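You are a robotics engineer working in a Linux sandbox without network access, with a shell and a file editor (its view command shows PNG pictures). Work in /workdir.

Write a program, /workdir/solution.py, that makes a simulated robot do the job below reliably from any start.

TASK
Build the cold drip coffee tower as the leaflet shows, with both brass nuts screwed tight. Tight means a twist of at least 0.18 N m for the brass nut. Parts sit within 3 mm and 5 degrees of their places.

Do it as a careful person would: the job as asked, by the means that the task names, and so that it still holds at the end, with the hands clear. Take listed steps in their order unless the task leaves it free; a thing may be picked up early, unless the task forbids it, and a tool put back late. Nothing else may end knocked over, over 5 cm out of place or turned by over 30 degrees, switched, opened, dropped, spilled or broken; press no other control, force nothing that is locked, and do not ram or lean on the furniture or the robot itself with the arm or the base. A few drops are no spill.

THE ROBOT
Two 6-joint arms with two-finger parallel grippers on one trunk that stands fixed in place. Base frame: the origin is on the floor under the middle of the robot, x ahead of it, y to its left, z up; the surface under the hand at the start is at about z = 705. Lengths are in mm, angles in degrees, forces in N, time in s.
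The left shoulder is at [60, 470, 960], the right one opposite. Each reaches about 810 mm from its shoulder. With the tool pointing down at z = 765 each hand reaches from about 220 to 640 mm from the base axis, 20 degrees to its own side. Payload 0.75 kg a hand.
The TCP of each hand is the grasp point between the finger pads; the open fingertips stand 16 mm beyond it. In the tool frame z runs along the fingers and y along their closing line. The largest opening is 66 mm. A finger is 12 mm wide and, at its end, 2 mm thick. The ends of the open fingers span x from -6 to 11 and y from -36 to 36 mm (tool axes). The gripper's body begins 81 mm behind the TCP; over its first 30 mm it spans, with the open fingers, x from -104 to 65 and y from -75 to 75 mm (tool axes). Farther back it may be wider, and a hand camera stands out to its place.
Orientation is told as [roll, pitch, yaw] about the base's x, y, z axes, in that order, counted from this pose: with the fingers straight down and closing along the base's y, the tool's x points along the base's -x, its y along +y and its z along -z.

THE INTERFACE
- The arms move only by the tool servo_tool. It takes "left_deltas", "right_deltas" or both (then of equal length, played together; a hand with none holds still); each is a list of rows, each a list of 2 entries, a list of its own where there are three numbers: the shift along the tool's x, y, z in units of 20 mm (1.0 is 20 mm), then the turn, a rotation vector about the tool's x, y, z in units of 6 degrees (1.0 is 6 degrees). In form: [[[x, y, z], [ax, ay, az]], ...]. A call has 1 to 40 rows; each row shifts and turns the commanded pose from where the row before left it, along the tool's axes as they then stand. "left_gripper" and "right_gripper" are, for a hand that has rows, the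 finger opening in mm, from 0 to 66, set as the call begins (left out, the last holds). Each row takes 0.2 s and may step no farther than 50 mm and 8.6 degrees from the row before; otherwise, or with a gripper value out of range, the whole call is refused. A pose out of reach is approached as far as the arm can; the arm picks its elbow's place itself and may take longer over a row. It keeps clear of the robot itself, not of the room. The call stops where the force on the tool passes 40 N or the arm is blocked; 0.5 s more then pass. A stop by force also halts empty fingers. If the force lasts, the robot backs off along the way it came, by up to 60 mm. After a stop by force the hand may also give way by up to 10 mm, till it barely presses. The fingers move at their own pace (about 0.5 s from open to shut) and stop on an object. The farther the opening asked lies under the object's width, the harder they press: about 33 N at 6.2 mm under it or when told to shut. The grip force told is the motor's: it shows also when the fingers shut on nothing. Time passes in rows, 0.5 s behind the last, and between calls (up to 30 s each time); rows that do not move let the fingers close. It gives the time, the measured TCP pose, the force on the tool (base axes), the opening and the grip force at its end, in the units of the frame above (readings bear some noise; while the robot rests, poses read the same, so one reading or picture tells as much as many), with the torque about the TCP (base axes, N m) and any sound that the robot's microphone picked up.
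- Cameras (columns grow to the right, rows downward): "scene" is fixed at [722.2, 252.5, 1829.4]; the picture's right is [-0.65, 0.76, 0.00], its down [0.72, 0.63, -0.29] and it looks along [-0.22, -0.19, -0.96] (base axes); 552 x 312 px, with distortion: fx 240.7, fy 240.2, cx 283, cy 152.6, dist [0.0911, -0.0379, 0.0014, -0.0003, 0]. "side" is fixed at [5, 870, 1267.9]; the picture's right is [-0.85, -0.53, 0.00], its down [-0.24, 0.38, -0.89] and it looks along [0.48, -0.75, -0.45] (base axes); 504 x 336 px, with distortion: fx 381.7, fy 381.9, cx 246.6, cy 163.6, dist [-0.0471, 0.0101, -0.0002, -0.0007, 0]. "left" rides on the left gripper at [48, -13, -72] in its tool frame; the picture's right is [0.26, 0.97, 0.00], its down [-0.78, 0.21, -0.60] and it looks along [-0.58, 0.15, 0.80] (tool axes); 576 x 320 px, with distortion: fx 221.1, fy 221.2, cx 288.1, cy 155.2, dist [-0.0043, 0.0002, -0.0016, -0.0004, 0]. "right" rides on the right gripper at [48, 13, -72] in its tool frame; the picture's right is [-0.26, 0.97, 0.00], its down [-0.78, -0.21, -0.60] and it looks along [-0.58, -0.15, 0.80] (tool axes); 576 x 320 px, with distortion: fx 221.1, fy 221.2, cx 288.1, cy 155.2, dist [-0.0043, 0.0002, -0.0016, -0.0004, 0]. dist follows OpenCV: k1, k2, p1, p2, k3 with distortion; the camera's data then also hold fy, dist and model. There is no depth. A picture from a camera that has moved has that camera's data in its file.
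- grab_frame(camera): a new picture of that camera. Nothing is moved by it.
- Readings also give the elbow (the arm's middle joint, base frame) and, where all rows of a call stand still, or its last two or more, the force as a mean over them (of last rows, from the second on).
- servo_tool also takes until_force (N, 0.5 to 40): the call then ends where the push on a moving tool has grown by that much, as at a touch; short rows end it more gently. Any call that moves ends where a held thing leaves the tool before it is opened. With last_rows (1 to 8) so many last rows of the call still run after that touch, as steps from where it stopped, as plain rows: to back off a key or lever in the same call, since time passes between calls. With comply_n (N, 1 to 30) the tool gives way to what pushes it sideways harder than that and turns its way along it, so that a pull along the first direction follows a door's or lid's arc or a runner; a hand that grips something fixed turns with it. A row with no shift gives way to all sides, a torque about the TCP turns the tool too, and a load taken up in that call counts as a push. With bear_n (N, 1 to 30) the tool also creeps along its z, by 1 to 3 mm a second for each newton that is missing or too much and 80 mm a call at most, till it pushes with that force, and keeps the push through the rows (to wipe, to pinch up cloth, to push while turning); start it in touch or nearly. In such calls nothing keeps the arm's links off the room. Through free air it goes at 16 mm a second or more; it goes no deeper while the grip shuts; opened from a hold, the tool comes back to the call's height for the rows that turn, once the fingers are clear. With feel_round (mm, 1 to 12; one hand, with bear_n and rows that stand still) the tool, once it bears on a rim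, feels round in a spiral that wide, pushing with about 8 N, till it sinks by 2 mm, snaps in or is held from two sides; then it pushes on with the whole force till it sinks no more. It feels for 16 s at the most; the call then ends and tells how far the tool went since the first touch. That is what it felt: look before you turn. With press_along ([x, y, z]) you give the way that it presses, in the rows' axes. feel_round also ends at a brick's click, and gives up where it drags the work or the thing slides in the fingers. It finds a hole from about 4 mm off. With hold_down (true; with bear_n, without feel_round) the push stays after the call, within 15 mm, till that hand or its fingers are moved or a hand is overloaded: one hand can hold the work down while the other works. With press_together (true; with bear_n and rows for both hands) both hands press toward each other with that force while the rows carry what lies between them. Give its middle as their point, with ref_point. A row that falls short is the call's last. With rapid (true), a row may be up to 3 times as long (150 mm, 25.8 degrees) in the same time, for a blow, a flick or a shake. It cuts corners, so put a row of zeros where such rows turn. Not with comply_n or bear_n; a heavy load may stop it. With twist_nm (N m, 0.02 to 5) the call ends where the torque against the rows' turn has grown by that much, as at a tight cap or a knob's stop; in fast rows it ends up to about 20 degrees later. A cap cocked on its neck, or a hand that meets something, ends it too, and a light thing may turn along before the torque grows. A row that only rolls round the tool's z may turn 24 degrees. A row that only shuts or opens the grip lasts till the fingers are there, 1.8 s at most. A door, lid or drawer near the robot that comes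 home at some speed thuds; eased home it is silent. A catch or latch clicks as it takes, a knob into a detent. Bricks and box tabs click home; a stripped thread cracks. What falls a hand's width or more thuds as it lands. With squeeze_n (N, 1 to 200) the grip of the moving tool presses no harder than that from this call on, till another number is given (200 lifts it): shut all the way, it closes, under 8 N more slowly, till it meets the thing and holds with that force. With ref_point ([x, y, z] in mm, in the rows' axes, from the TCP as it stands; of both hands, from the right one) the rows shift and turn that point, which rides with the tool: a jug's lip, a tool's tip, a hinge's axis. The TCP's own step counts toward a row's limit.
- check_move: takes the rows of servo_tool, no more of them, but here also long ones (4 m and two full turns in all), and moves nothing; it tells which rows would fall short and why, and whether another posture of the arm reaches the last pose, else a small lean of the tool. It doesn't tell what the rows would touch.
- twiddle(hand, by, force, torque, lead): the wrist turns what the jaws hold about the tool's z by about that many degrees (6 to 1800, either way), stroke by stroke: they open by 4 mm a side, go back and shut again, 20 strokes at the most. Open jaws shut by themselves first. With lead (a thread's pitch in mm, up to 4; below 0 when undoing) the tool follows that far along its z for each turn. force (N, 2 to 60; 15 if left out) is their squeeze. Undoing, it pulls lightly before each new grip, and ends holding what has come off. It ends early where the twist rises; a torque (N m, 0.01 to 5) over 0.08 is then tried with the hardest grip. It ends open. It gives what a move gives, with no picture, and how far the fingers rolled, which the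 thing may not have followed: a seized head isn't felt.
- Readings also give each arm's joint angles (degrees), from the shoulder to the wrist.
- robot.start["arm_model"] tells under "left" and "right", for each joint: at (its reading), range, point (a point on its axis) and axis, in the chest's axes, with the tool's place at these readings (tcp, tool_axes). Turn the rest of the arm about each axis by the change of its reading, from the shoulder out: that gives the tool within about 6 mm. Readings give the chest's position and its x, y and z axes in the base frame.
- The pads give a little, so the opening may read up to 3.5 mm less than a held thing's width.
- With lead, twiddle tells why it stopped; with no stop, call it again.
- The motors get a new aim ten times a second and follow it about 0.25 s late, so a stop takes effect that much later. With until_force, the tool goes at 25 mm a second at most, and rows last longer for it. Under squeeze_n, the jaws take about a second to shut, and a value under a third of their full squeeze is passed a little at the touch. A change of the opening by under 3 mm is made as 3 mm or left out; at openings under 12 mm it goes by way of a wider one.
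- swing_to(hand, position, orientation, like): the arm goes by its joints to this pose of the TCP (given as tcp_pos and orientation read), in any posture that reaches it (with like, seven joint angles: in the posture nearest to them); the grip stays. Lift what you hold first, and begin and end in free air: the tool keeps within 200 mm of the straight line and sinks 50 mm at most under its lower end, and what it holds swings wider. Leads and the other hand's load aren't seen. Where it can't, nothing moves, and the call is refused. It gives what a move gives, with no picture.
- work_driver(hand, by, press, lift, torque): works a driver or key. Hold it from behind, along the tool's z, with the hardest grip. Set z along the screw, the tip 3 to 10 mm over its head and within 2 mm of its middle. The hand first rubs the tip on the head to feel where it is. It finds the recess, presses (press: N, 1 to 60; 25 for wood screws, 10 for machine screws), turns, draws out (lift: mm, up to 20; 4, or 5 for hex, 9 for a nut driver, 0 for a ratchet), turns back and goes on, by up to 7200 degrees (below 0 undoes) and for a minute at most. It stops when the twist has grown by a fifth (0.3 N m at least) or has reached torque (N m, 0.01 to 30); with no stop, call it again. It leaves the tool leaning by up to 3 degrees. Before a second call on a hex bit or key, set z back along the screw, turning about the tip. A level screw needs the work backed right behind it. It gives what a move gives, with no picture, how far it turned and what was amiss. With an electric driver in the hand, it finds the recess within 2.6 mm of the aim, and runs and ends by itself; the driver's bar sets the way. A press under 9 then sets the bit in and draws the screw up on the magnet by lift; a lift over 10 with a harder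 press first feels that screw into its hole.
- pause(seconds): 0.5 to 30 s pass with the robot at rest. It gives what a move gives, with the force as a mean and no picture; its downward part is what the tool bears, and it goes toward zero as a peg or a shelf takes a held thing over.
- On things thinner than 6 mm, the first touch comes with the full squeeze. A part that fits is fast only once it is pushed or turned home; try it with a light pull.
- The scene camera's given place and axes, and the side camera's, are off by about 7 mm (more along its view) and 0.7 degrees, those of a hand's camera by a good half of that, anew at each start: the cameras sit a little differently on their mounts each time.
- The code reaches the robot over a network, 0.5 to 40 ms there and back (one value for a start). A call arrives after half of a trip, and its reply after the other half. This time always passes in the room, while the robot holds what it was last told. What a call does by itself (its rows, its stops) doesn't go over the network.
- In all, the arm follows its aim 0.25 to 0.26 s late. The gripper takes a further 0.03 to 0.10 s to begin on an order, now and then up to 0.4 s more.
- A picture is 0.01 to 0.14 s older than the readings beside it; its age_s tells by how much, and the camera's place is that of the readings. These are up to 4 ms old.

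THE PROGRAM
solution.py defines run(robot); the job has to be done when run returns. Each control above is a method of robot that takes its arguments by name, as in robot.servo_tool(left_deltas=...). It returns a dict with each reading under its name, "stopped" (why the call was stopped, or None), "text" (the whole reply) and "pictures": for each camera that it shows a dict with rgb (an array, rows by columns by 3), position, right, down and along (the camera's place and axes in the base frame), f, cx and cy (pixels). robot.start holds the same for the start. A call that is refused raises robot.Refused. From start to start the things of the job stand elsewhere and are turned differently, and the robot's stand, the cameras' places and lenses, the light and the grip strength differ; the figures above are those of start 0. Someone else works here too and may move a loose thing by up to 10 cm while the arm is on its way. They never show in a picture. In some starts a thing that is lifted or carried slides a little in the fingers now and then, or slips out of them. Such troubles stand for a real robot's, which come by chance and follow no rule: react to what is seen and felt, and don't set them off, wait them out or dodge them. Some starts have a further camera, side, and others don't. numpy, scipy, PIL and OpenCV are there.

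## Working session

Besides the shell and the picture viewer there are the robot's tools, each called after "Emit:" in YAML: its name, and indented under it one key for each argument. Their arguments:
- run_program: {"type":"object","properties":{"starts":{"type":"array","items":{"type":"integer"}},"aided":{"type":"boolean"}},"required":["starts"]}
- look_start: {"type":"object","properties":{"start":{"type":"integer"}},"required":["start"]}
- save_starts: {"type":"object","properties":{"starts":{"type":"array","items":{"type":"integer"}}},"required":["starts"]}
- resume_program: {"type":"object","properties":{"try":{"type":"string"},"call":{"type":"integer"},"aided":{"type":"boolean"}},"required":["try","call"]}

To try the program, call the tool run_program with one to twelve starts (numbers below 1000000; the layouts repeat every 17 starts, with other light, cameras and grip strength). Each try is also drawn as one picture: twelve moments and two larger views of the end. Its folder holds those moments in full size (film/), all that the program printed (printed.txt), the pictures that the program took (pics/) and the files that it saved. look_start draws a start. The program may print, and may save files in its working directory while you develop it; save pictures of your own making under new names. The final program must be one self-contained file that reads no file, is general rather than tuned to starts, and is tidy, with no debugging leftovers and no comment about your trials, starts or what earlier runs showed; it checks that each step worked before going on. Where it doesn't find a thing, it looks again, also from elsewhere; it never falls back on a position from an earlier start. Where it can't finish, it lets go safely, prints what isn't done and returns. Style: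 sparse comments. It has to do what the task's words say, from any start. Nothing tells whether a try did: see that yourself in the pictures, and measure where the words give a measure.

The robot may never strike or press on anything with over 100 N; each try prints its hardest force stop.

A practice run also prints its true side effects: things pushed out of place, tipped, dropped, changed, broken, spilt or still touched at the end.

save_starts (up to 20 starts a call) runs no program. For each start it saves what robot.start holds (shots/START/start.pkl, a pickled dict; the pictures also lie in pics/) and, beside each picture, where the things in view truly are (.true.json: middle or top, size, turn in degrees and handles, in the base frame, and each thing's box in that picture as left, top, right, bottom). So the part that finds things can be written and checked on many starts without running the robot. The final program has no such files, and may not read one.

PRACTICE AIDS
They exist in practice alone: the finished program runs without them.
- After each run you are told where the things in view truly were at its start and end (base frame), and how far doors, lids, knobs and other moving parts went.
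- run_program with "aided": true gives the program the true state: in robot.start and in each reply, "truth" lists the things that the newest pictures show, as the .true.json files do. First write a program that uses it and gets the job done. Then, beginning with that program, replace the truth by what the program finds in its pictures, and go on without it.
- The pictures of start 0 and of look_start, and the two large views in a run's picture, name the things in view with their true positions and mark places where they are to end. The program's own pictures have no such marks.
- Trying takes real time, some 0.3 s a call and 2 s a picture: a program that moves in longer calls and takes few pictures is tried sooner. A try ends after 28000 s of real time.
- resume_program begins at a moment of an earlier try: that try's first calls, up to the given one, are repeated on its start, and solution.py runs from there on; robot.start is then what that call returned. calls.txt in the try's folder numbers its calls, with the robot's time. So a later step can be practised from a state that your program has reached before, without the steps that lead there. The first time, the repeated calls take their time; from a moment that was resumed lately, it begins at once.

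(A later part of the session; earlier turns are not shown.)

View /workdir/v/a.png

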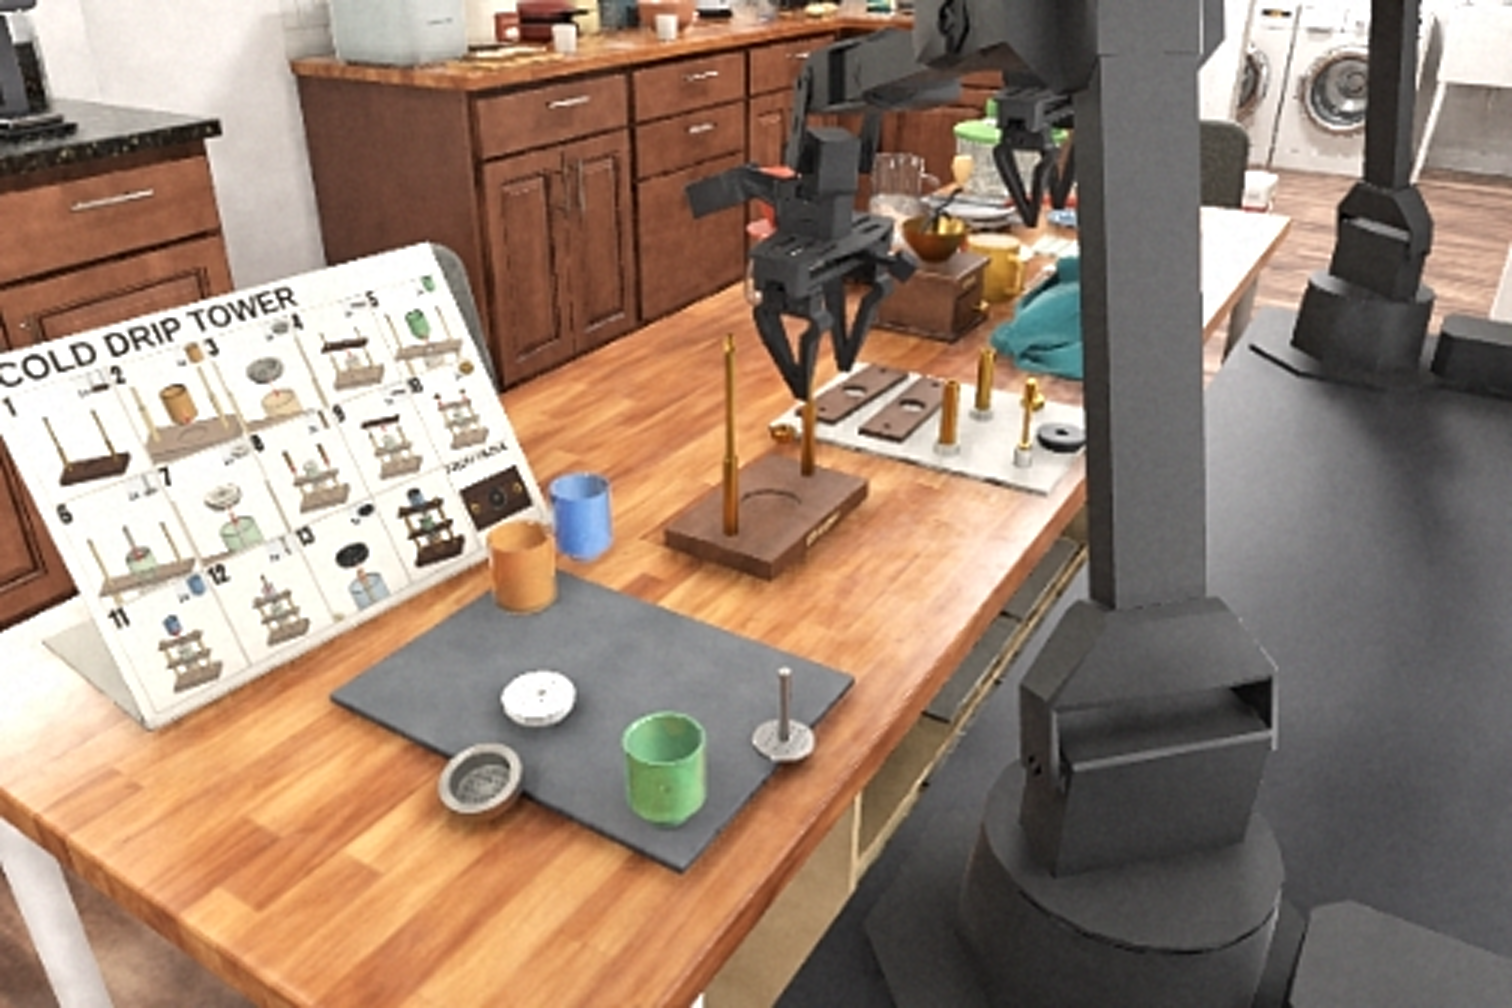

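View /workdir/v/b.png

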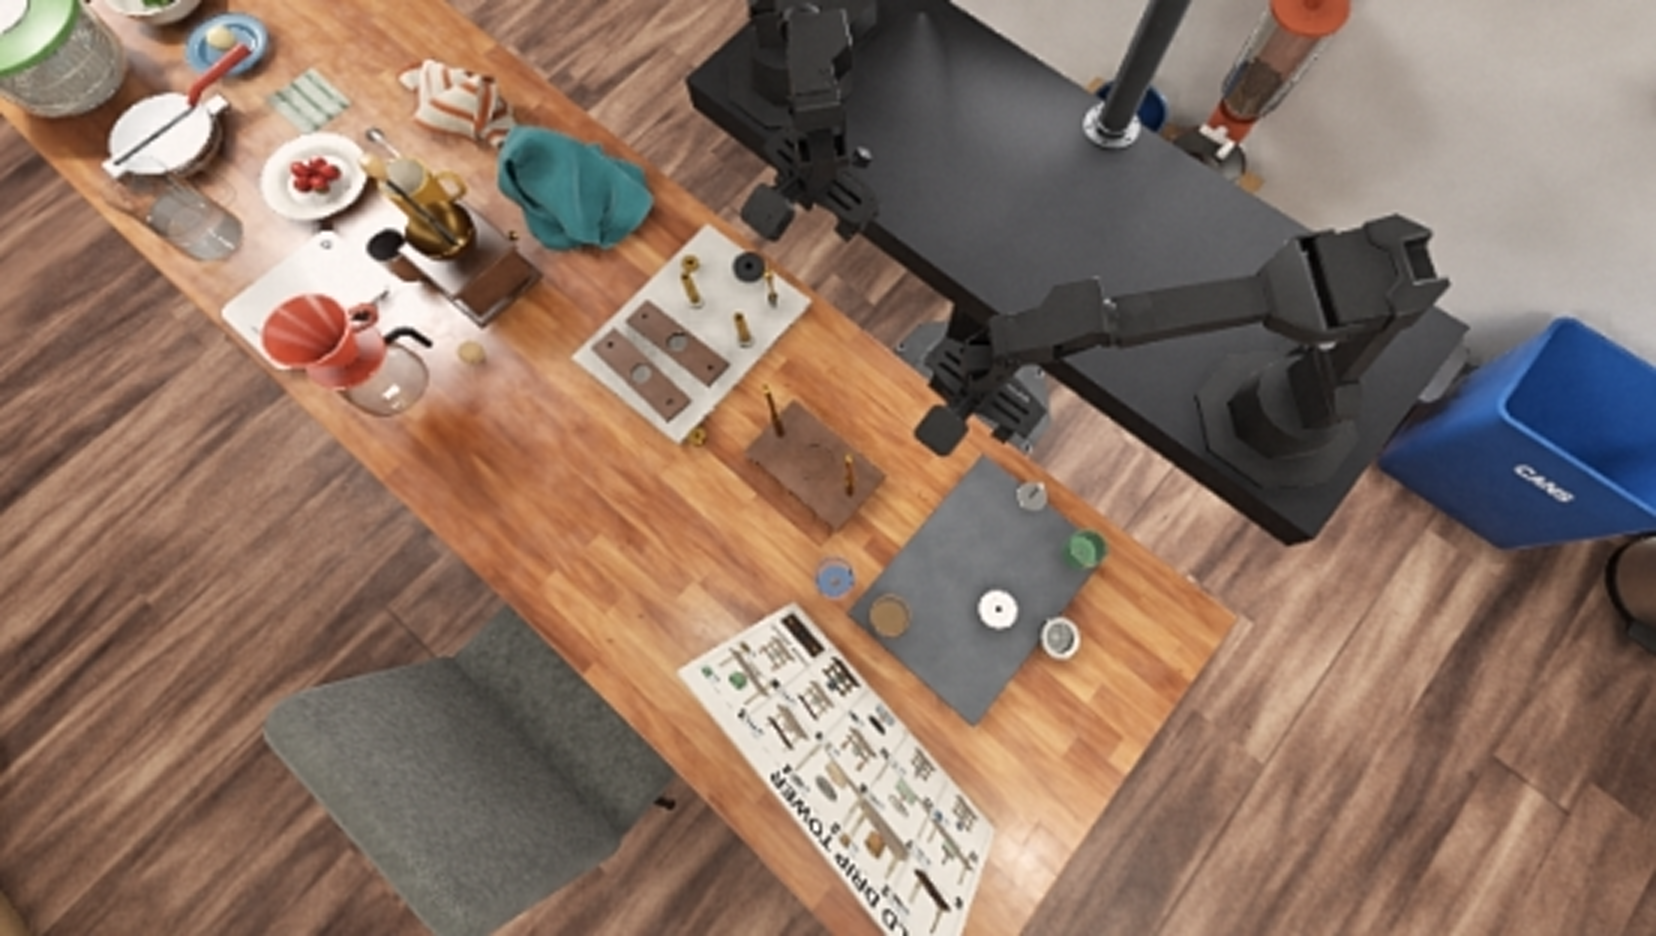

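View /workdir/v/c.png

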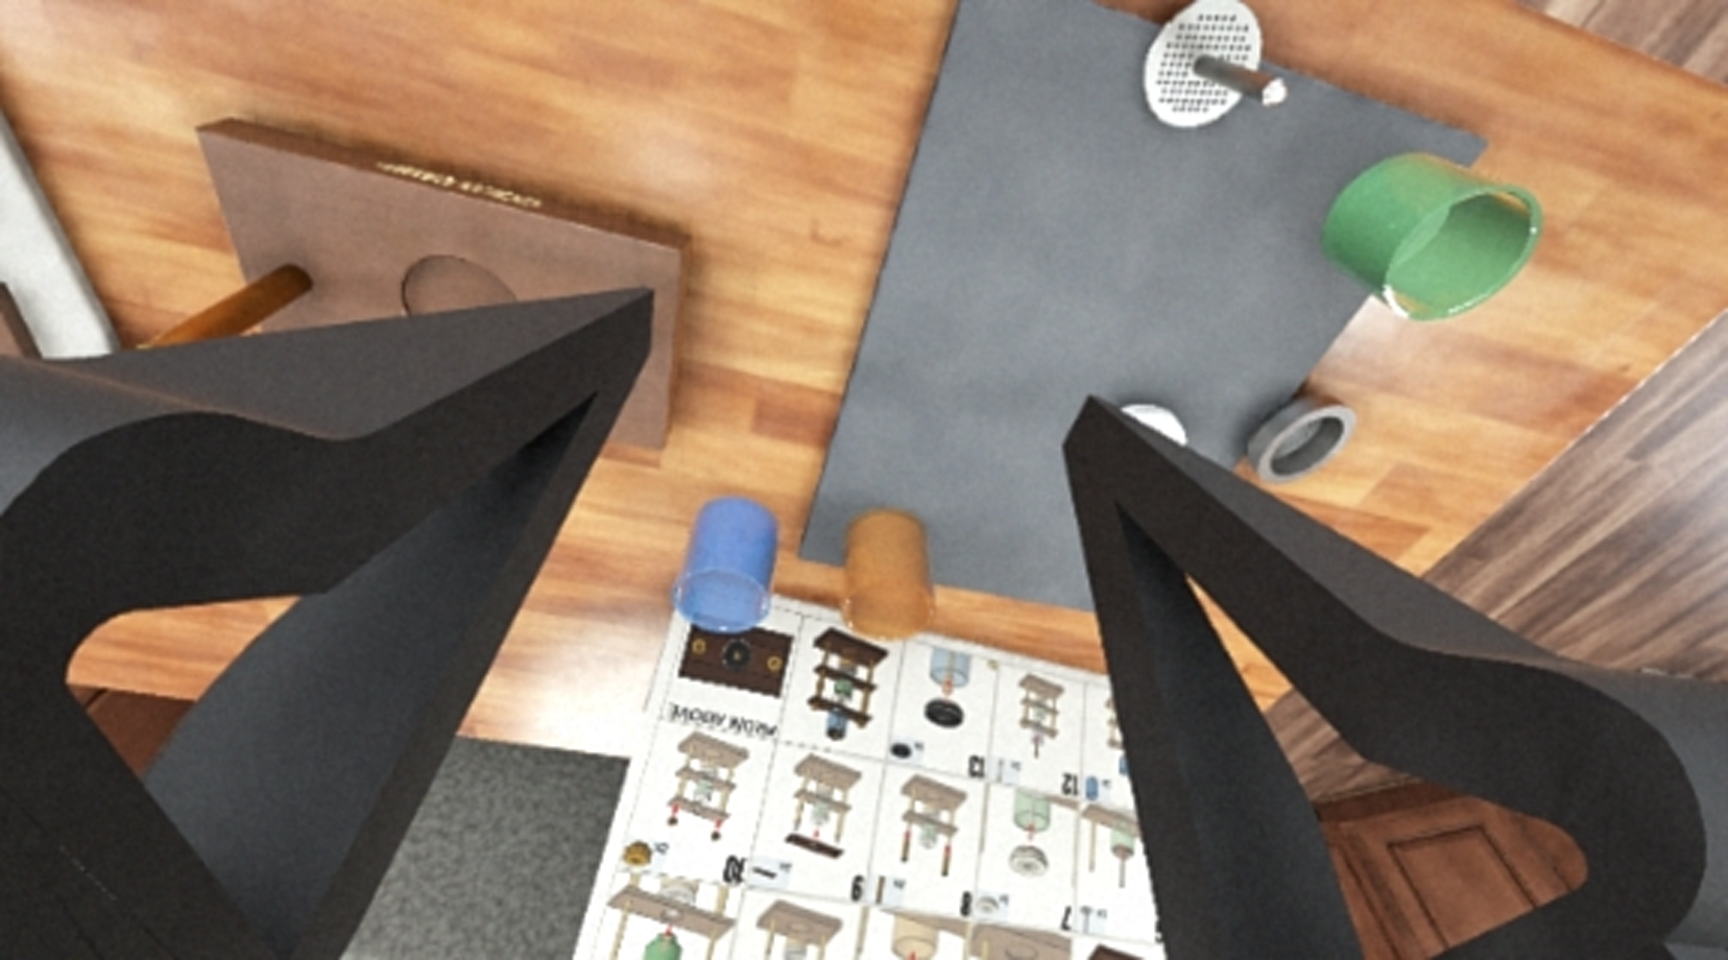

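View /workdir/v/d.png

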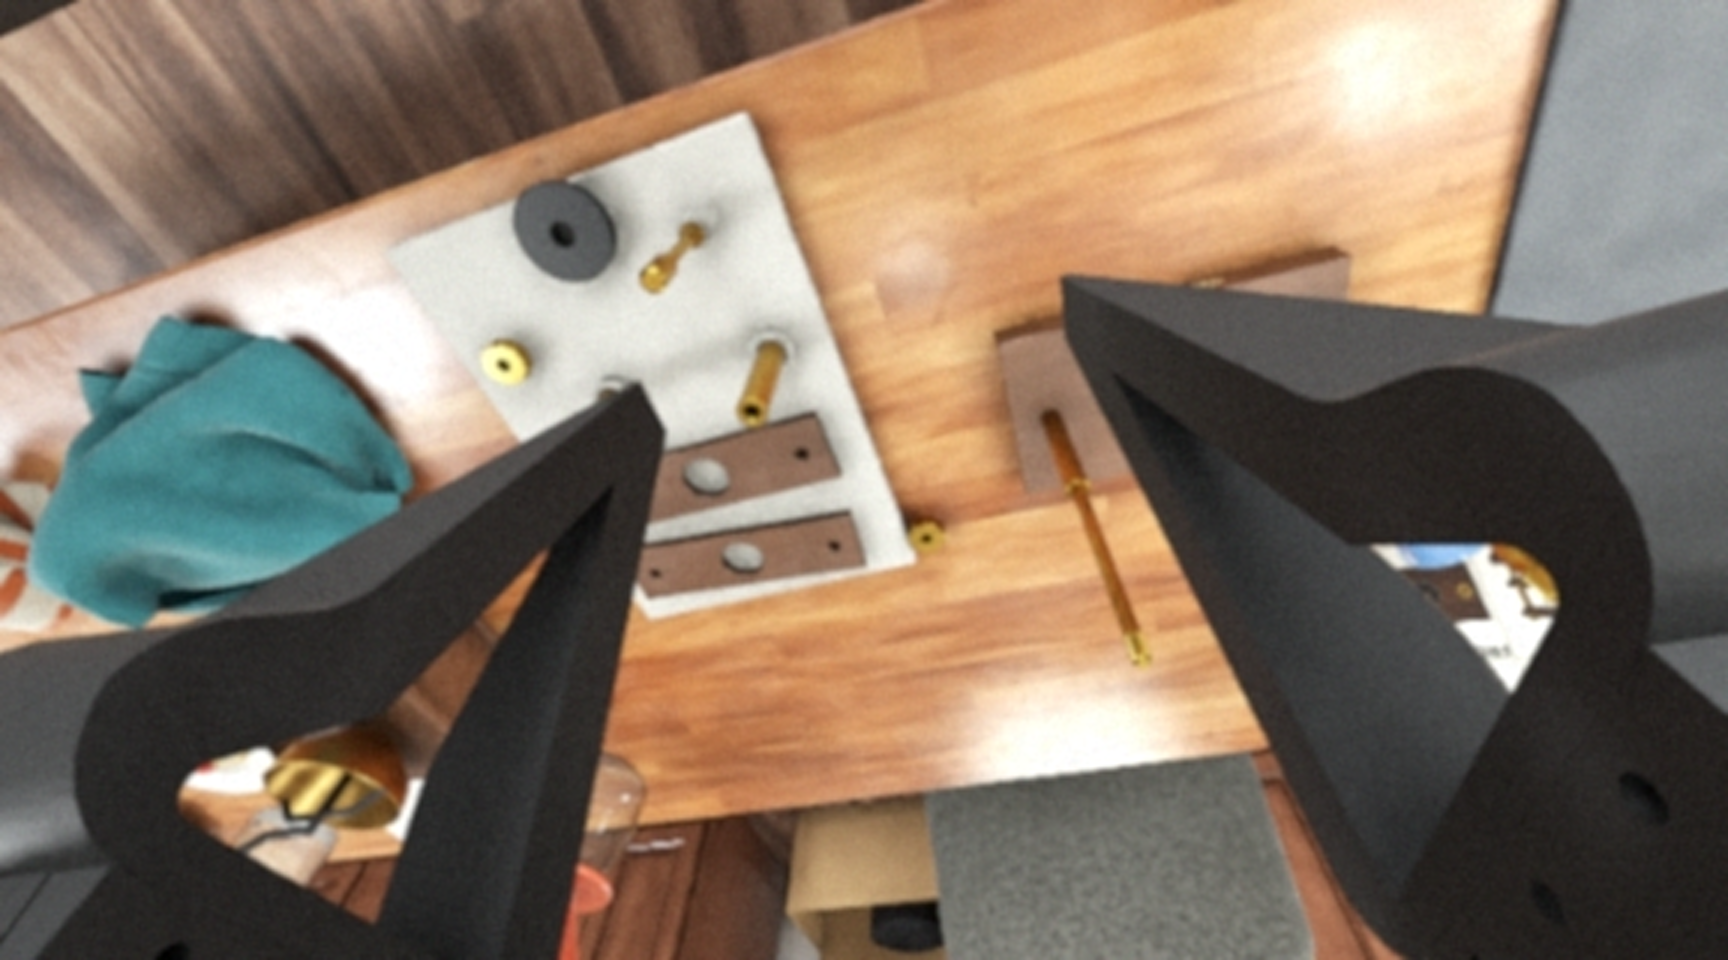

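```bash
cd /workdir; cat > tools/mont.py <<'E'
import sys, cv2, numpy as np
# mont.py out cols scale files...
out=sys.argv[1]; cols=int(sys.argv[2]); s=float(sys.argv[3]); fs=sys.argv[4:]
ims=[]
for f in fs:
    im=cv2.imread(f)
    if im is None: continue
    im=cv2.resize(im,None,fx=s,fy=s,interpolation=cv2.INTER_CUBIC if s>1 else cv2.INTER_AREA)
    cv2.putText(im,f[-38:],(3,12),0,0.42,(0,0,0),3);cv2.putText(im,f[-38:],(3,12),0,0.42,(0,255,255),1)
    ims.append(im)
H=max(i.shape[0] for i in ims); W=max(i.shape[1] for i in ims)
rows=(len(ims)+cols-1)//cols
M=np.zeros((rows*H,cols*W,3),np.uint8)
for k,i in enumerate(ims):
    M[k//cols*H:k//cols*H+i.shape[0],k%cols*W:k%cols*W+i.shape[1]]=i
cv2.imwrite(out,M)
E
python3 tools/mont.py v/a.png 3 1.1 shots/{0,1,2,3,4,5,6,7,8}/pics/000_scene.png; python3 tools/mont.py v/b.png 3 1.1 shots/{9,10,11,12,13,14,15,16}/pics/000_scene.png
python3 - <<'E'
import json,pickle
for s in range(17):
    d=pickle.load(open(f'shots/{s}/start.pkl','rb'))
    th={}
    T=json.load(open(f'shots/{s}/pics/000_scene.true.json'))['things']
    print(s,list(d['pictures']),d['left_tcp_pos'],d['right_tcp_pos'],d['chest position'],d['pictures']['scene']['position'],d['pictures']['scene']['rgb'].shape,d['pictures']['left']['rgb'].shape,d['pictures']['left']['f'])
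    print('   ',' | '.join(f"{t['name'].split()[-1]} {int(t['centre'][0])},{int(t['centre'][1])},{int(t['foot_top_z'][0])} y{int(t['yaw'])}"+(f" T{t['tilt']}" if t['tilt'] else '') for t in T))
E
```

```text
0 ['scene', 'right', 'left', 'side'] [384.4, 163.1, 960.2] [323.7, -140.6, 1031.8] [-0.1, 0.1, 960.0] [ 722.2  252.5 1829.4] (312, 552, 3) (320, 576, 3) 221.1
    jar 630,236,714 y-84 | strainer 486,442,701 y34 T14 | cup 365,391,714 y162 | filter 335,285,714 y-166 | spreader 513,351,714 y73 | tank 642,139,705 y143 | valve 348,-260,714 y-88 | lid 329,-336,714 y145 | shelf 594,-335,714 y-93 | sleeve 433,-248,714 y-88 | shelf 513,-330,714 y-88 | sleeve 436,-363,714 y-88 | nut 611,-189,705 y-128 | nut 392,-417,714 y147 | board 497,305,705 y-90 | base 522,-10,705 y-90
1 ['scene', 'right', 'left', 'side'] [346.6, 60.3, 977.2] [380.8, -315.9, 1024.1] [-0.1, 0.2, 960.0] [   2.6 -107.7 1842.1] (312, 552, 3) (320, 576, 3) 221.1
    jar 536,46,705 y78 | strainer 406,375,714 y-144 | cup 540,251,714 y167 | filter 513,395,704 y-175 T17 | spreader 240,325,714 y104 | tank 384,183,714 y-140 | valve 258,-295,714 y-87 | lid 231,-393,714 y9 | shelf 531,-446,714 y-88 | sleeve 342,-281,714 y-87 | shelf 416,-448,714 y-88 | sleeve 348,-396,714 y-87 | nut 444,-282,714 y176 | nut 351,-478,714 y-129 | base 422,-60,705 y-90 | board 386,-364,705 y-87
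2 ['scene', 'right', 'left', 'side'] [396.1, 130.6, 951.9] [311.0, -169.2, 1043.5] [-0.0, 0.0, 960.0] [ 241.3  297.9 1851.5] (312, 552, 3) (320, 576, 3) 221.1
    jar 485,198,703 y-35 T11 | strainer 501,457,714 y79 | cup 614,337,714 y-45 | filter 392,327,714 y28 | spreader 372,454,714 y-26 | tank 625,203,705 y-131 | valve 368,-204,714 y-91 | lid 339,-386,714 y29 | shelf 617,-284,714 y-91 | sleeve 453,-196,714 y-91 | shelf 530,-282,714 y-91 | sleeve 451,-311,714 y-91 | nut 461,-385,714 y-179 | nut 639,-144,705 y161 | base 522,40,705 y-90 | board 503,347,705 y-89
3 ['scene', 'right', 'left', 'side'] [330.2, 127.3, 991.4] [368.7, -196.6, 1037.8] [-0.1, 0.1, 959.9] [  74.1  242.2 1859.2] (312, 552, 3) (320, 576, 3) 221.1
    jar 423,259,714 y63 | strainer 385,475,714 y77 | cup 247,240,714 y160 | filter 350,396,714 y-66 | spreader 221,352,699 y122 T23 | tank 550,81,705 y4 | valve 272,-200,714 y-90 | lid 221,-310,701 y73 T19 | shelf 522,-275,714 y-90 | sleeve 357,-190,714 y-90 | shelf 435,-275,714 y-90 | sleeve 357,-305,714 y-90 | nut 288,-388,714 y47 | nut 370,-408,702 y-137 T13 | base 422,40,705 y-90 | board 397,-275,705 y-90
4 ['scene', 'right', 'left', 'side'] [332.8, 119.4, 1038.1] [333.1, -116.0, 1038.5] [-0.2, 0.0, 960.0] [ 172.8  415.4 1802.1] (312, 552, 3) (320, 576, 3) 221.1
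    jar 525,240,714 y107 | strainer 307,481,701 y101 T22 | cup 496,377,714 y59 | filter 422,415,714 y-177 | spreader 221,427,702 y9 T21 | tank 400,192,705 y-151 | valve 268,-185,714 y-81 | lid 220,-252,703 y-167 T15 | shelf 539,-185,714 y124 | sleeve 351,-162,714 y-81 | shelf 441,-233,714 y-81 | sleeve 369,-275,714 y-81 | nut 317,-268,714 y27 | nut 348,-411,705 y178 | base 422,40,705 y-90 | board 404,-239,705 y-81
5 ['scene', 'right', 'left', 'side'] [284.1, 53.1, 1056.2] [453.6, -306.0, 967.5] [-0.1, 0.1, 959.9] [ 158.8   12.7 1868.9] (312, 552, 3) (320, 576, 3) 221.1
    jar 469,237,714 y-69 | strainer 438,413,714 y17 | cup 601,384,714 y87 | filter 497,323,714 y164 | spreader 289,340,714 y27 | tank 581,123,705 y-6 | valve 322,-250,714 y-90 | lid 288,-335,714 y-141 | shelf 595,-381,714 y97 | sleeve 407,-240,714 y-90 | shelf 485,-325,714 y-90 | sleeve 407,-355,714 y-90 | nut 316,-430,714 y-131 | nut 364,-230,714 y136 | board 447,-325,705 y-90 | base 472,-10,705 y-90
6 ['scene', 'right', 'left', 'side'] [426.7, 247.4, 970.8] [347.3, -56.2, 1003.2] [-0.0, 0.0, 960.0] [ 670.7  191.6 1880.2] (312, 552, 3) (320, 576, 3) 221.1
    jar 602,271,705 y-21 | strainer 333,461,714 y135 | cup 591,645,695 y3 T90 | filter 260,359,702 y38 T18 | spreader 295,561,714 y161 | tank 537,406,714 y119 | valve 321,-113,714 y-88 | lid 339,-176,714 y-68 | shelf 609,-247,714 y90 | sleeve 405,-99,714 y-88 | shelf 486,-181,714 y-88 | sleeve 410,-214,714 y-88 | nut 542,-45,704 y90 T13 | nut 300,-277,714 y-48 | base 472,140,705 y-90 | board 447,455,705 y-90
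7 ['scene', 'right', 'left', 'side'] [321.8, 146.5, 1029.2] [366.9, -198.7, 1001.3] [0.0, -0.1, 960.1] [  73.3  182.  1784.7] (312, 552, 3) (320, 576, 3) 221.1
    jar 535,241,714 y21 | strainer 363,335,714 y67 | cup 260,394,705 y146 | filter 491,445,702 y-64 T17 | spreader 266,258,701 y-72 T17 | tank 596,51,705 y94 | valve 322,-250,714 y-90 | lid 400,-421,714 y90 | shelf 572,-325,714 y-90 | sleeve 407,-240,714 y-90 | shelf 485,-325,714 y-90 | sleeve 407,-355,714 y-90 | nut 422,-285,714 y14 | nut 265,-375,703 y141 T12 | board 447,-325,705 y-90 | base 472,-10,705 y-90
8 ['scene', 'right', 'left', 'side'] [394.4, 133.7, 960.8] [384.7, -160.1, 983.7] [0.0, 0.0, 959.9] [ 509.6   97.8 1874.6] (312, 552, 3) (320, 576, 3) 221.1
    jar 580,207,703 y123 T10 | strainer 475,451,714 y-172 | cup 306,547,702 y-2 T90 | filter 301,335,714 y-109 | spreader 382,389,714 y-78 | tank 471,257,714 y-93 | valve 304,-206,714 y-84 | lid 302,-139,701 y-31 T12 | shelf 560,-257,714 y-84 | sleeve 388,-188,714 y-84 | shelf 474,-265,714 y-84 | sleeve 399,-303,714 y-84 | nut 353,-370,714 y-41 | nut 404,-359,714 y-84 | base 472,40,705 y-90 | board 436,-269,705 y-84
9 ['scene', 'right', 'left', 'side'] [336.0, 108.2, 1004.4] [355.2, -219.2, 954.9] [-0.0, 0.0, 960.1] [ 497.4  200.3 1880.9] (312, 552, 3) (320, 576, 3) 221.1
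    jar 669,200,714 y-139 | strainer 377,217,714 y-178 | cup 537,388,714 y-84 | filter 358,347,704 y-179 T15 | spreader 396,414,714 y178 | tank 508,140,686 y144 T48 | valve 423,-264,714 y-89 | lid 376,-368,700 y154 T21 | shelf 724,-379,705 y104 T11 | sleeve 508,-252,714 y-89 | shelf 588,-335,714 y-89 | sleeve 510,-367,714 y-89 | nut 432,-434,714 y-172 | nut 527,-457,714 y100 | board 550,-336,705 y-89 | base 572,-10,705 y-90
10 ['scene', 'right', 'left', 'side'] [378.3, 235.3, 1011.7] [336.9, -104.1, 1035.5] [-0.2, 0.1, 959.9] [  50.2  257.  1844. ] (312, 552, 3) (320, 576, 3) 221.1
    jar 645,175,705 y74 | strainer 507,522,714 y18 | cup 625,592,694 y1 T90 | filter 309,376,702 y33 T17 | spreader 417,533,701 y-71 T21 | tank 495,245,705 y-173 | valve 372,-150,714 y-90 | lid 337,-202,714 y-173 | shelf 665,-280,714 y-118 | sleeve 457,-140,714 y-90 | shelf 535,-225,714 y-90 | sleeve 457,-255,714 y-90 | nut 316,-125,702 y-29 T13 | nut 379,-320,714 y-2 | base 522,90,705 y-90 | board 497,405,705 y-90
11 ['scene', 'right', 'left', 'side'] [414.2, 226.0, 960.9] [390.1, -143.7, 954.6] [0.2, 0.1, 960.0] [-124.1 -118.7 2140.1] (312, 552, 3) (320, 576, 3) 221.1
    jar 484,255,703 y140 T10 | strainer 427,427,714 y107 | cup 595,463,714 y22 | filter 295,289,714 y-58 | spreader 459,514,714 y-165 | tank 589,103,705 y-72 | valve 322,-150,714 y-90 | lid 327,-230,714 y-90 | shelf 572,-225,714 y-90 | sleeve 407,-140,714 y-90 | shelf 495,-276,714 y89 | sleeve 407,-255,714 y-90 | nut 332,-295,714 y38 | nut 416,-188,714 y-158 | board 447,-225,705 y-90 | base 472,90,705 y-90
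12 ['scene', 'right', 'left', 'side'] [396.8, 325.6, 990.1] [342.8, -77.1, 971.4] [-0.1, -0.1, 959.9] [  66.7   84.  1887.9] (312, 552, 3) (320, 576, 3) 221.1
    jar 529,337,714 y40 | strainer 425,561,714 y177 | cup 503,431,714 y25 | filter 256,405,714 y-142 | spreader 251,543,714 y18 | tank 383,371,714 y62 | valve 272,-100,714 y-90 | lid 213,-74,701 y-150 T14 | shelf 540,-232,714 y71 | sleeve 357,-90,714 y-90 | shelf 419,-230,714 y89 | sleeve 357,-205,714 y-90 | nut 241,-208,714 y-49 | nut 261,-262,714 y-18 | board 397,-175,705 y-90 | board 401,456,705 y-93
13 ['scene', 'right', 'left', 'side'] [281.7, 66.0, 1052.5] [430.1, -249.4, 965.9] [-0.0, -0.0, 960.0] [ 112.1  215.6 1867.3] (312, 552, 3) (320, 576, 3) 221.1
    jar 489,206,705 y-84 | strainer 397,412,714 y-42 | cup 506,388,714 y-3 | filter 299,346,714 y104 | spreader 226,241,699 y139 T20 | tank 409,305,714 y-86 | valve 269,-202,714 y-90 | lid 221,-361,699 y-33 T23 | shelf 519,-277,714 y-90 | sleeve 354,-192,714 y-90 | shelf 432,-277,714 y-90 | sleeve 354,-307,714 y-90 | nut 305,-408,697 y-46 T41 | nut 354,-364,714 y-90 | board 394,-277,705 y-90 | base 422,40,705 y-90
14 ['scene', 'right', 'left', 'side'] [287.2, -4.3, 925.1] [375.7, -393.4, 958.9] [-0.1, 0.1, 960.1] [ 134.4  -11.8 1858.2] (312, 552, 3) (320, 576, 3) 221.1
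    jar 535,-19,705 y-96 | strainer 362,218,714 y81 | cup 475,175,714 y96 | filter 317,293,714 y177 | spreader 213,181,714 y78 | tank 408,47,705 y-43 | valve 260,-341,714 y-84 | lid 277,-473,714 y-120 | shelf 503,-356,714 y-88 | sleeve 343,-323,714 y-84 | shelf 429,-400,714 y-84 | sleeve 354,-437,714 y-84 | nut 294,-295,714 y4 | nut 239,-298,714 y-60 | board 391,-403,705 y-84 | base 422,-110,705 y-90
15 ['scene', 'right', 'left', 'side'] [388.1, 153.1, 962.7] [311.5, -167.0, 1052.5] [-0.1, 0.1, 960.0] [ 436.2   -5.4 1920.2] (312, 552, 3) (320, 576, 3) 221.1
    jar 598,289,714 y91 | strainer 583,470,714 y14 | cup 560,382,714 y167 | filter 268,212,704 y-37 T15 | spreader 286,471,714 y55 | tank 590,108,705 y-94 | valve 322,-200,714 y-90 | lid 281,-255,714 y-80 | shelf 572,-275,714 y-90 | sleeve 407,-190,714 y-90 | shelf 478,-304,714 y83 | sleeve 407,-305,714 y-90 | nut 478,-173,714 y-39 | nut 350,-322,714 y119 | base 472,40,705 y-90 | board 447,355,705 y-90
16 ['scene', 'right', 'left', 'side'] [409.4, 76.1, 955.5] [474.6, -369.0, 967.9] [0.0, -0.1, 960.0] [ 118.1  -40.5 1878.5] (312, 552, 3) (320, 576, 3) 221.1
    jar 544,166,702 y-42 T14 | strainer 481,426,714 y-81 | cup 395,408,714 y79 | filter 291,276,714 y69 | spreader 262,403,703 y94 T15 | tank 457,245,714 y-90 | valve 322,-250,714 y-90 | lid 278,-358,714 y-60 | shelf 570,-243,714 y84 | sleeve 407,-240,714 y-90 | shelf 485,-325,714 y-90 | sleeve 407,-355,714 y-90 | nut 398,-460,704 y176 T11 | nut 298,-429,714 y174 | base 472,-10,705 y-90 | board 447,-325,705 y-90
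```

View /workdir/v/a.png

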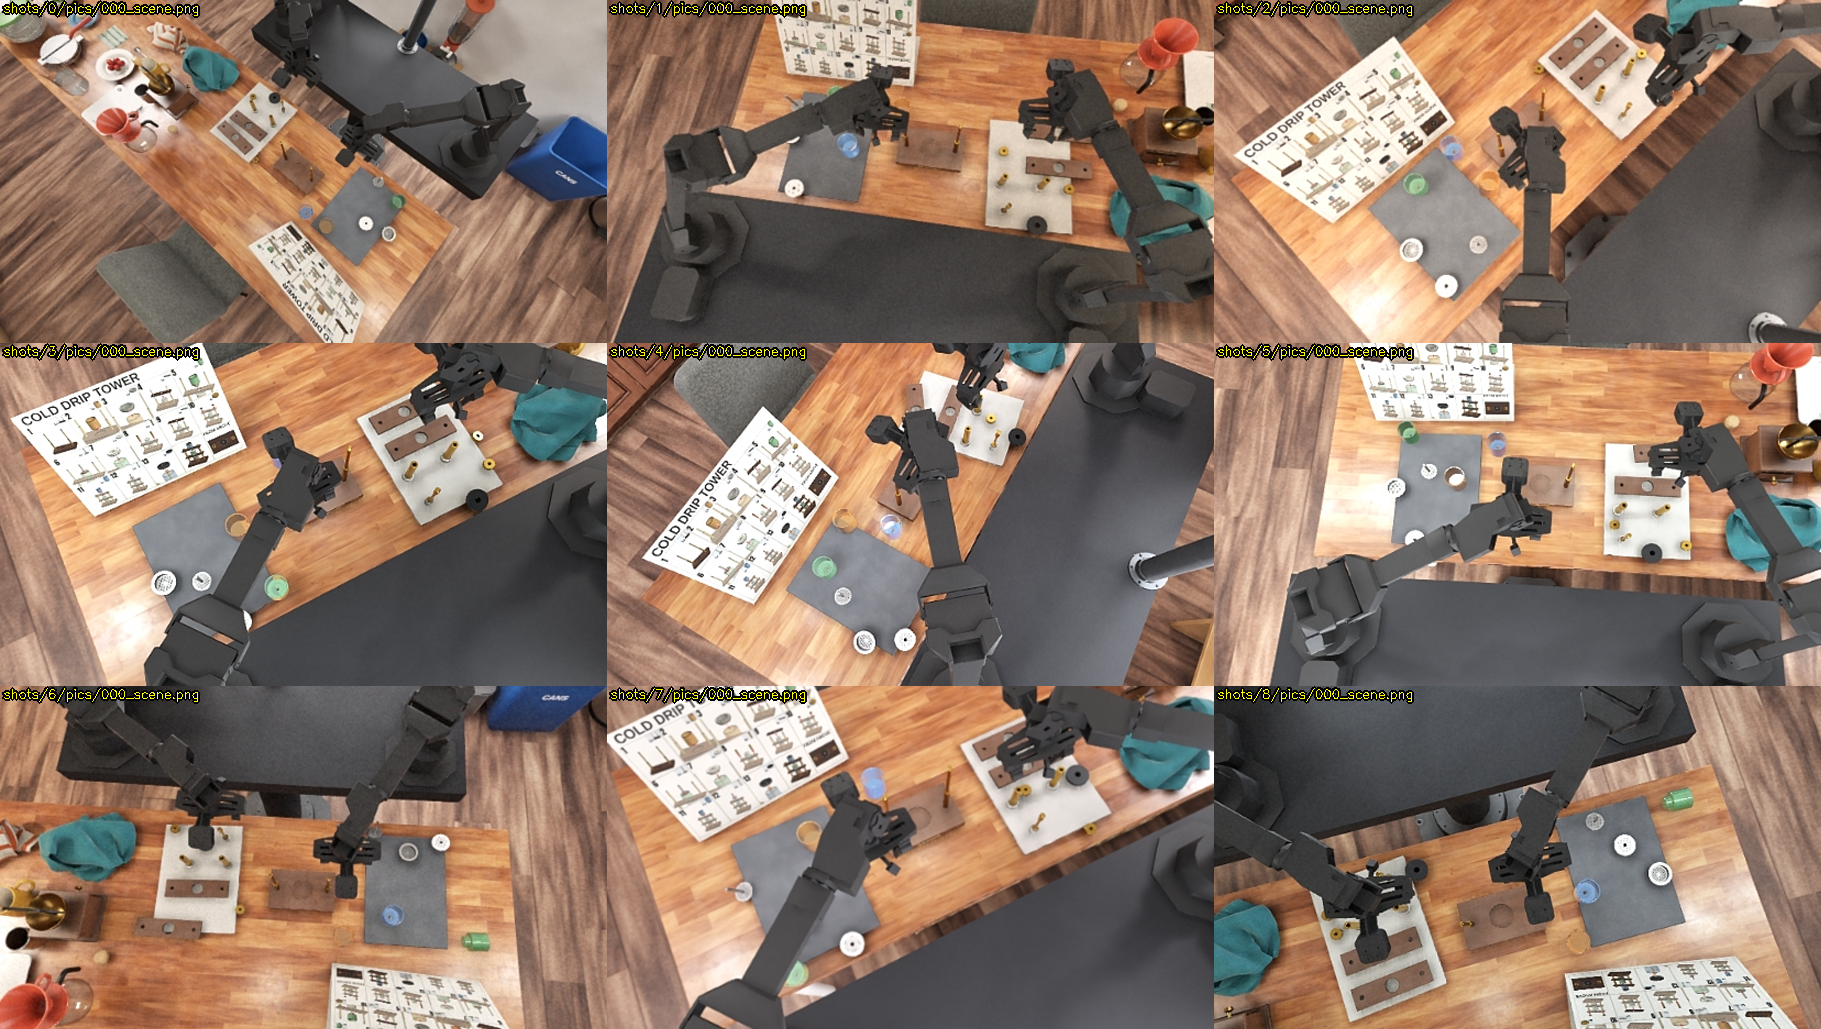

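View /workdir/v/b.png

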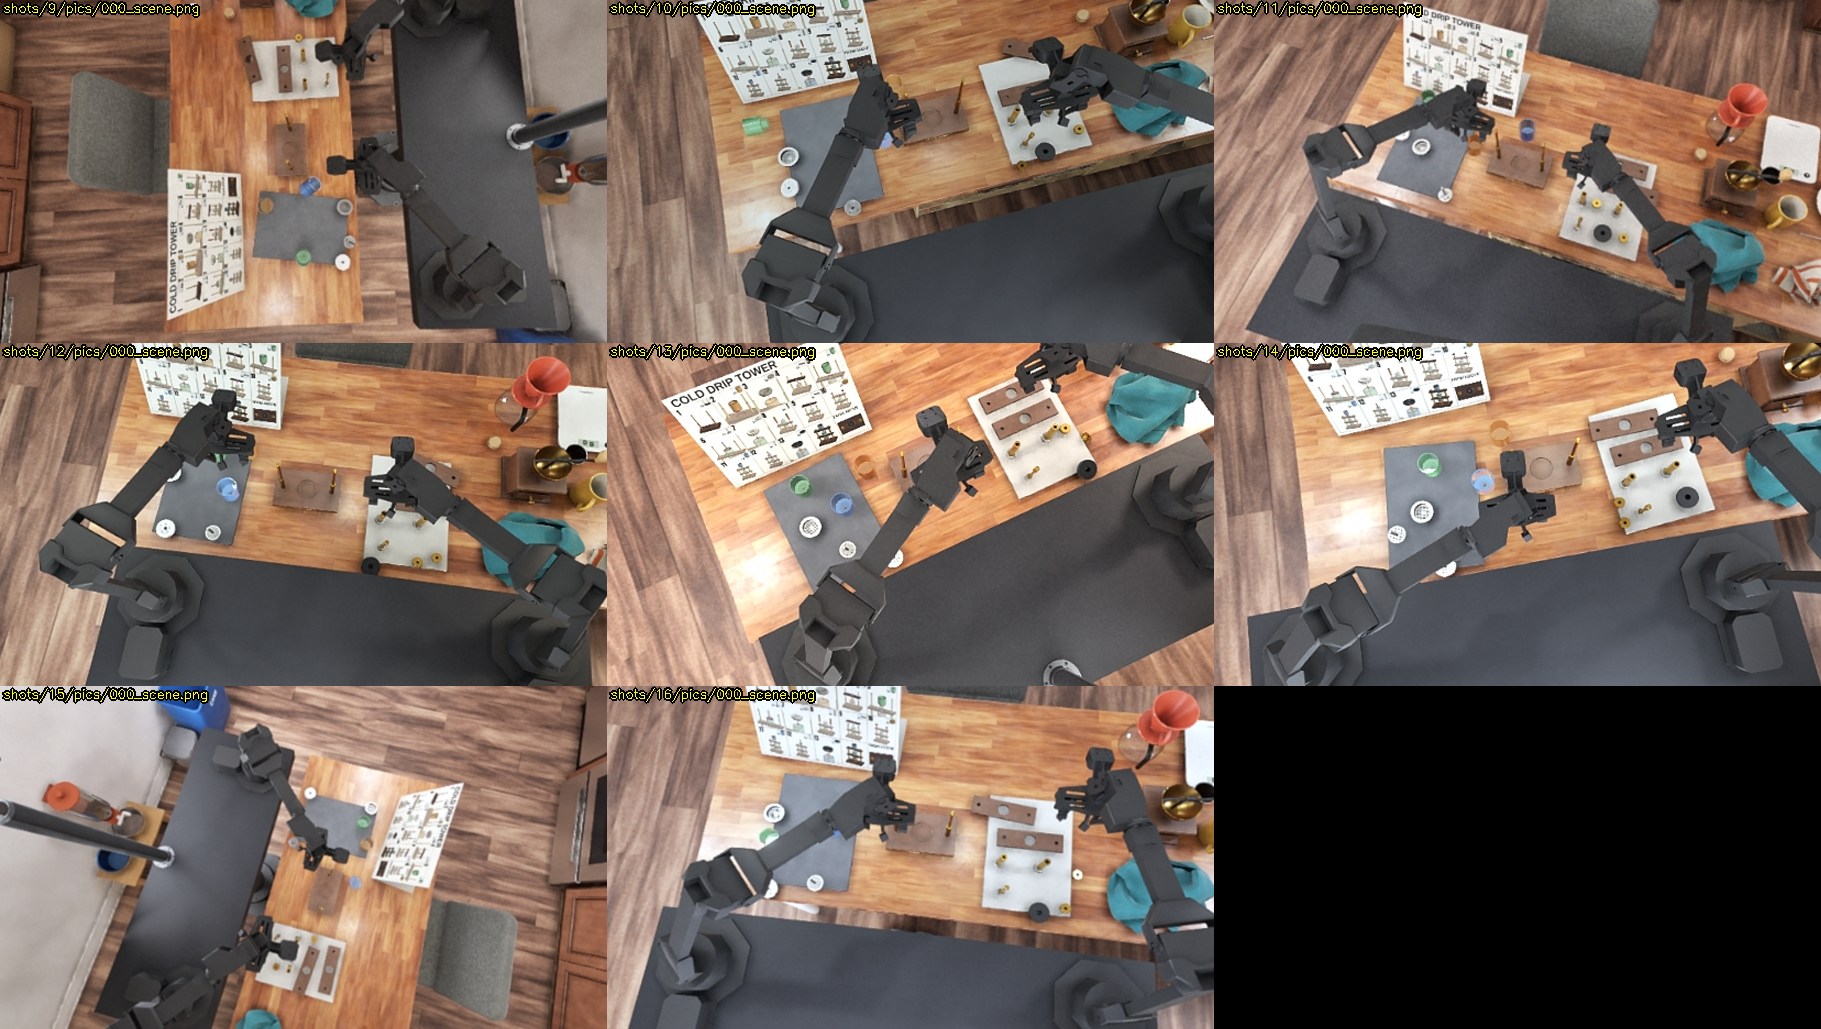

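Emit:
look_start:
  start: 6

```text
time: 0.0
left_tcp_pos: [426.7, 247.4, 970.8]
left_orientation: [0.6, 1.0, -0.2]
left_force: [0.9, -0.2, 0.2]
left_wrist_torque: [-0.04, 0.01, 0.0]
left_opening: 66.0
left_finger_force: 0.2
left_joint angles: [31.2, 15.9, 0.0, 86.0, 0.0, 79.3, 31.0]
left_elbow: [178.8, 398.1, 1231.9]
right_tcp_pos: [347.3, -56.2, 1003.2]
right_orientation: [-1.1, 0.8, 0.5]
right_force: [-0.8, 0.9, 0.8]
right_wrist_torque: [-0.03, 0.0, 0.0]
right_opening: 66.0
right_finger_force: 0.1
right_joint angles: [55.2, 31.8, 0.0, 54.4, 0.1, 95.1, 54.7]
right_elbow: [178.9, -298.1, 1183.0]
chest position: [-0.0, 0.0, 960.0]
chest axes: [[1.0, 0.0, 0.0], [0.0, 1.0, 0.0], [0.0, 0.0, 1.0]]
pictures: runs/002_start6/pics/000_scene.png, runs/002_start6/pics/000_right.png, runs/002_start6/pics/000_left.png, runs/002_start6/pics/000_side.png
```

```bash
cd /workdir; python3 tools/mont.py v/a.png 3 1.25 shots/{1,2,3,4,5,6,7,8,9}/pics/000_side.png; python3 tools/mont.py v/b.png 3 1.25 shots/{10,11,12,13,14,15,16}/pics/000_side.png; ls
```

```text
pics
runs
shots
start0
tools
v
```

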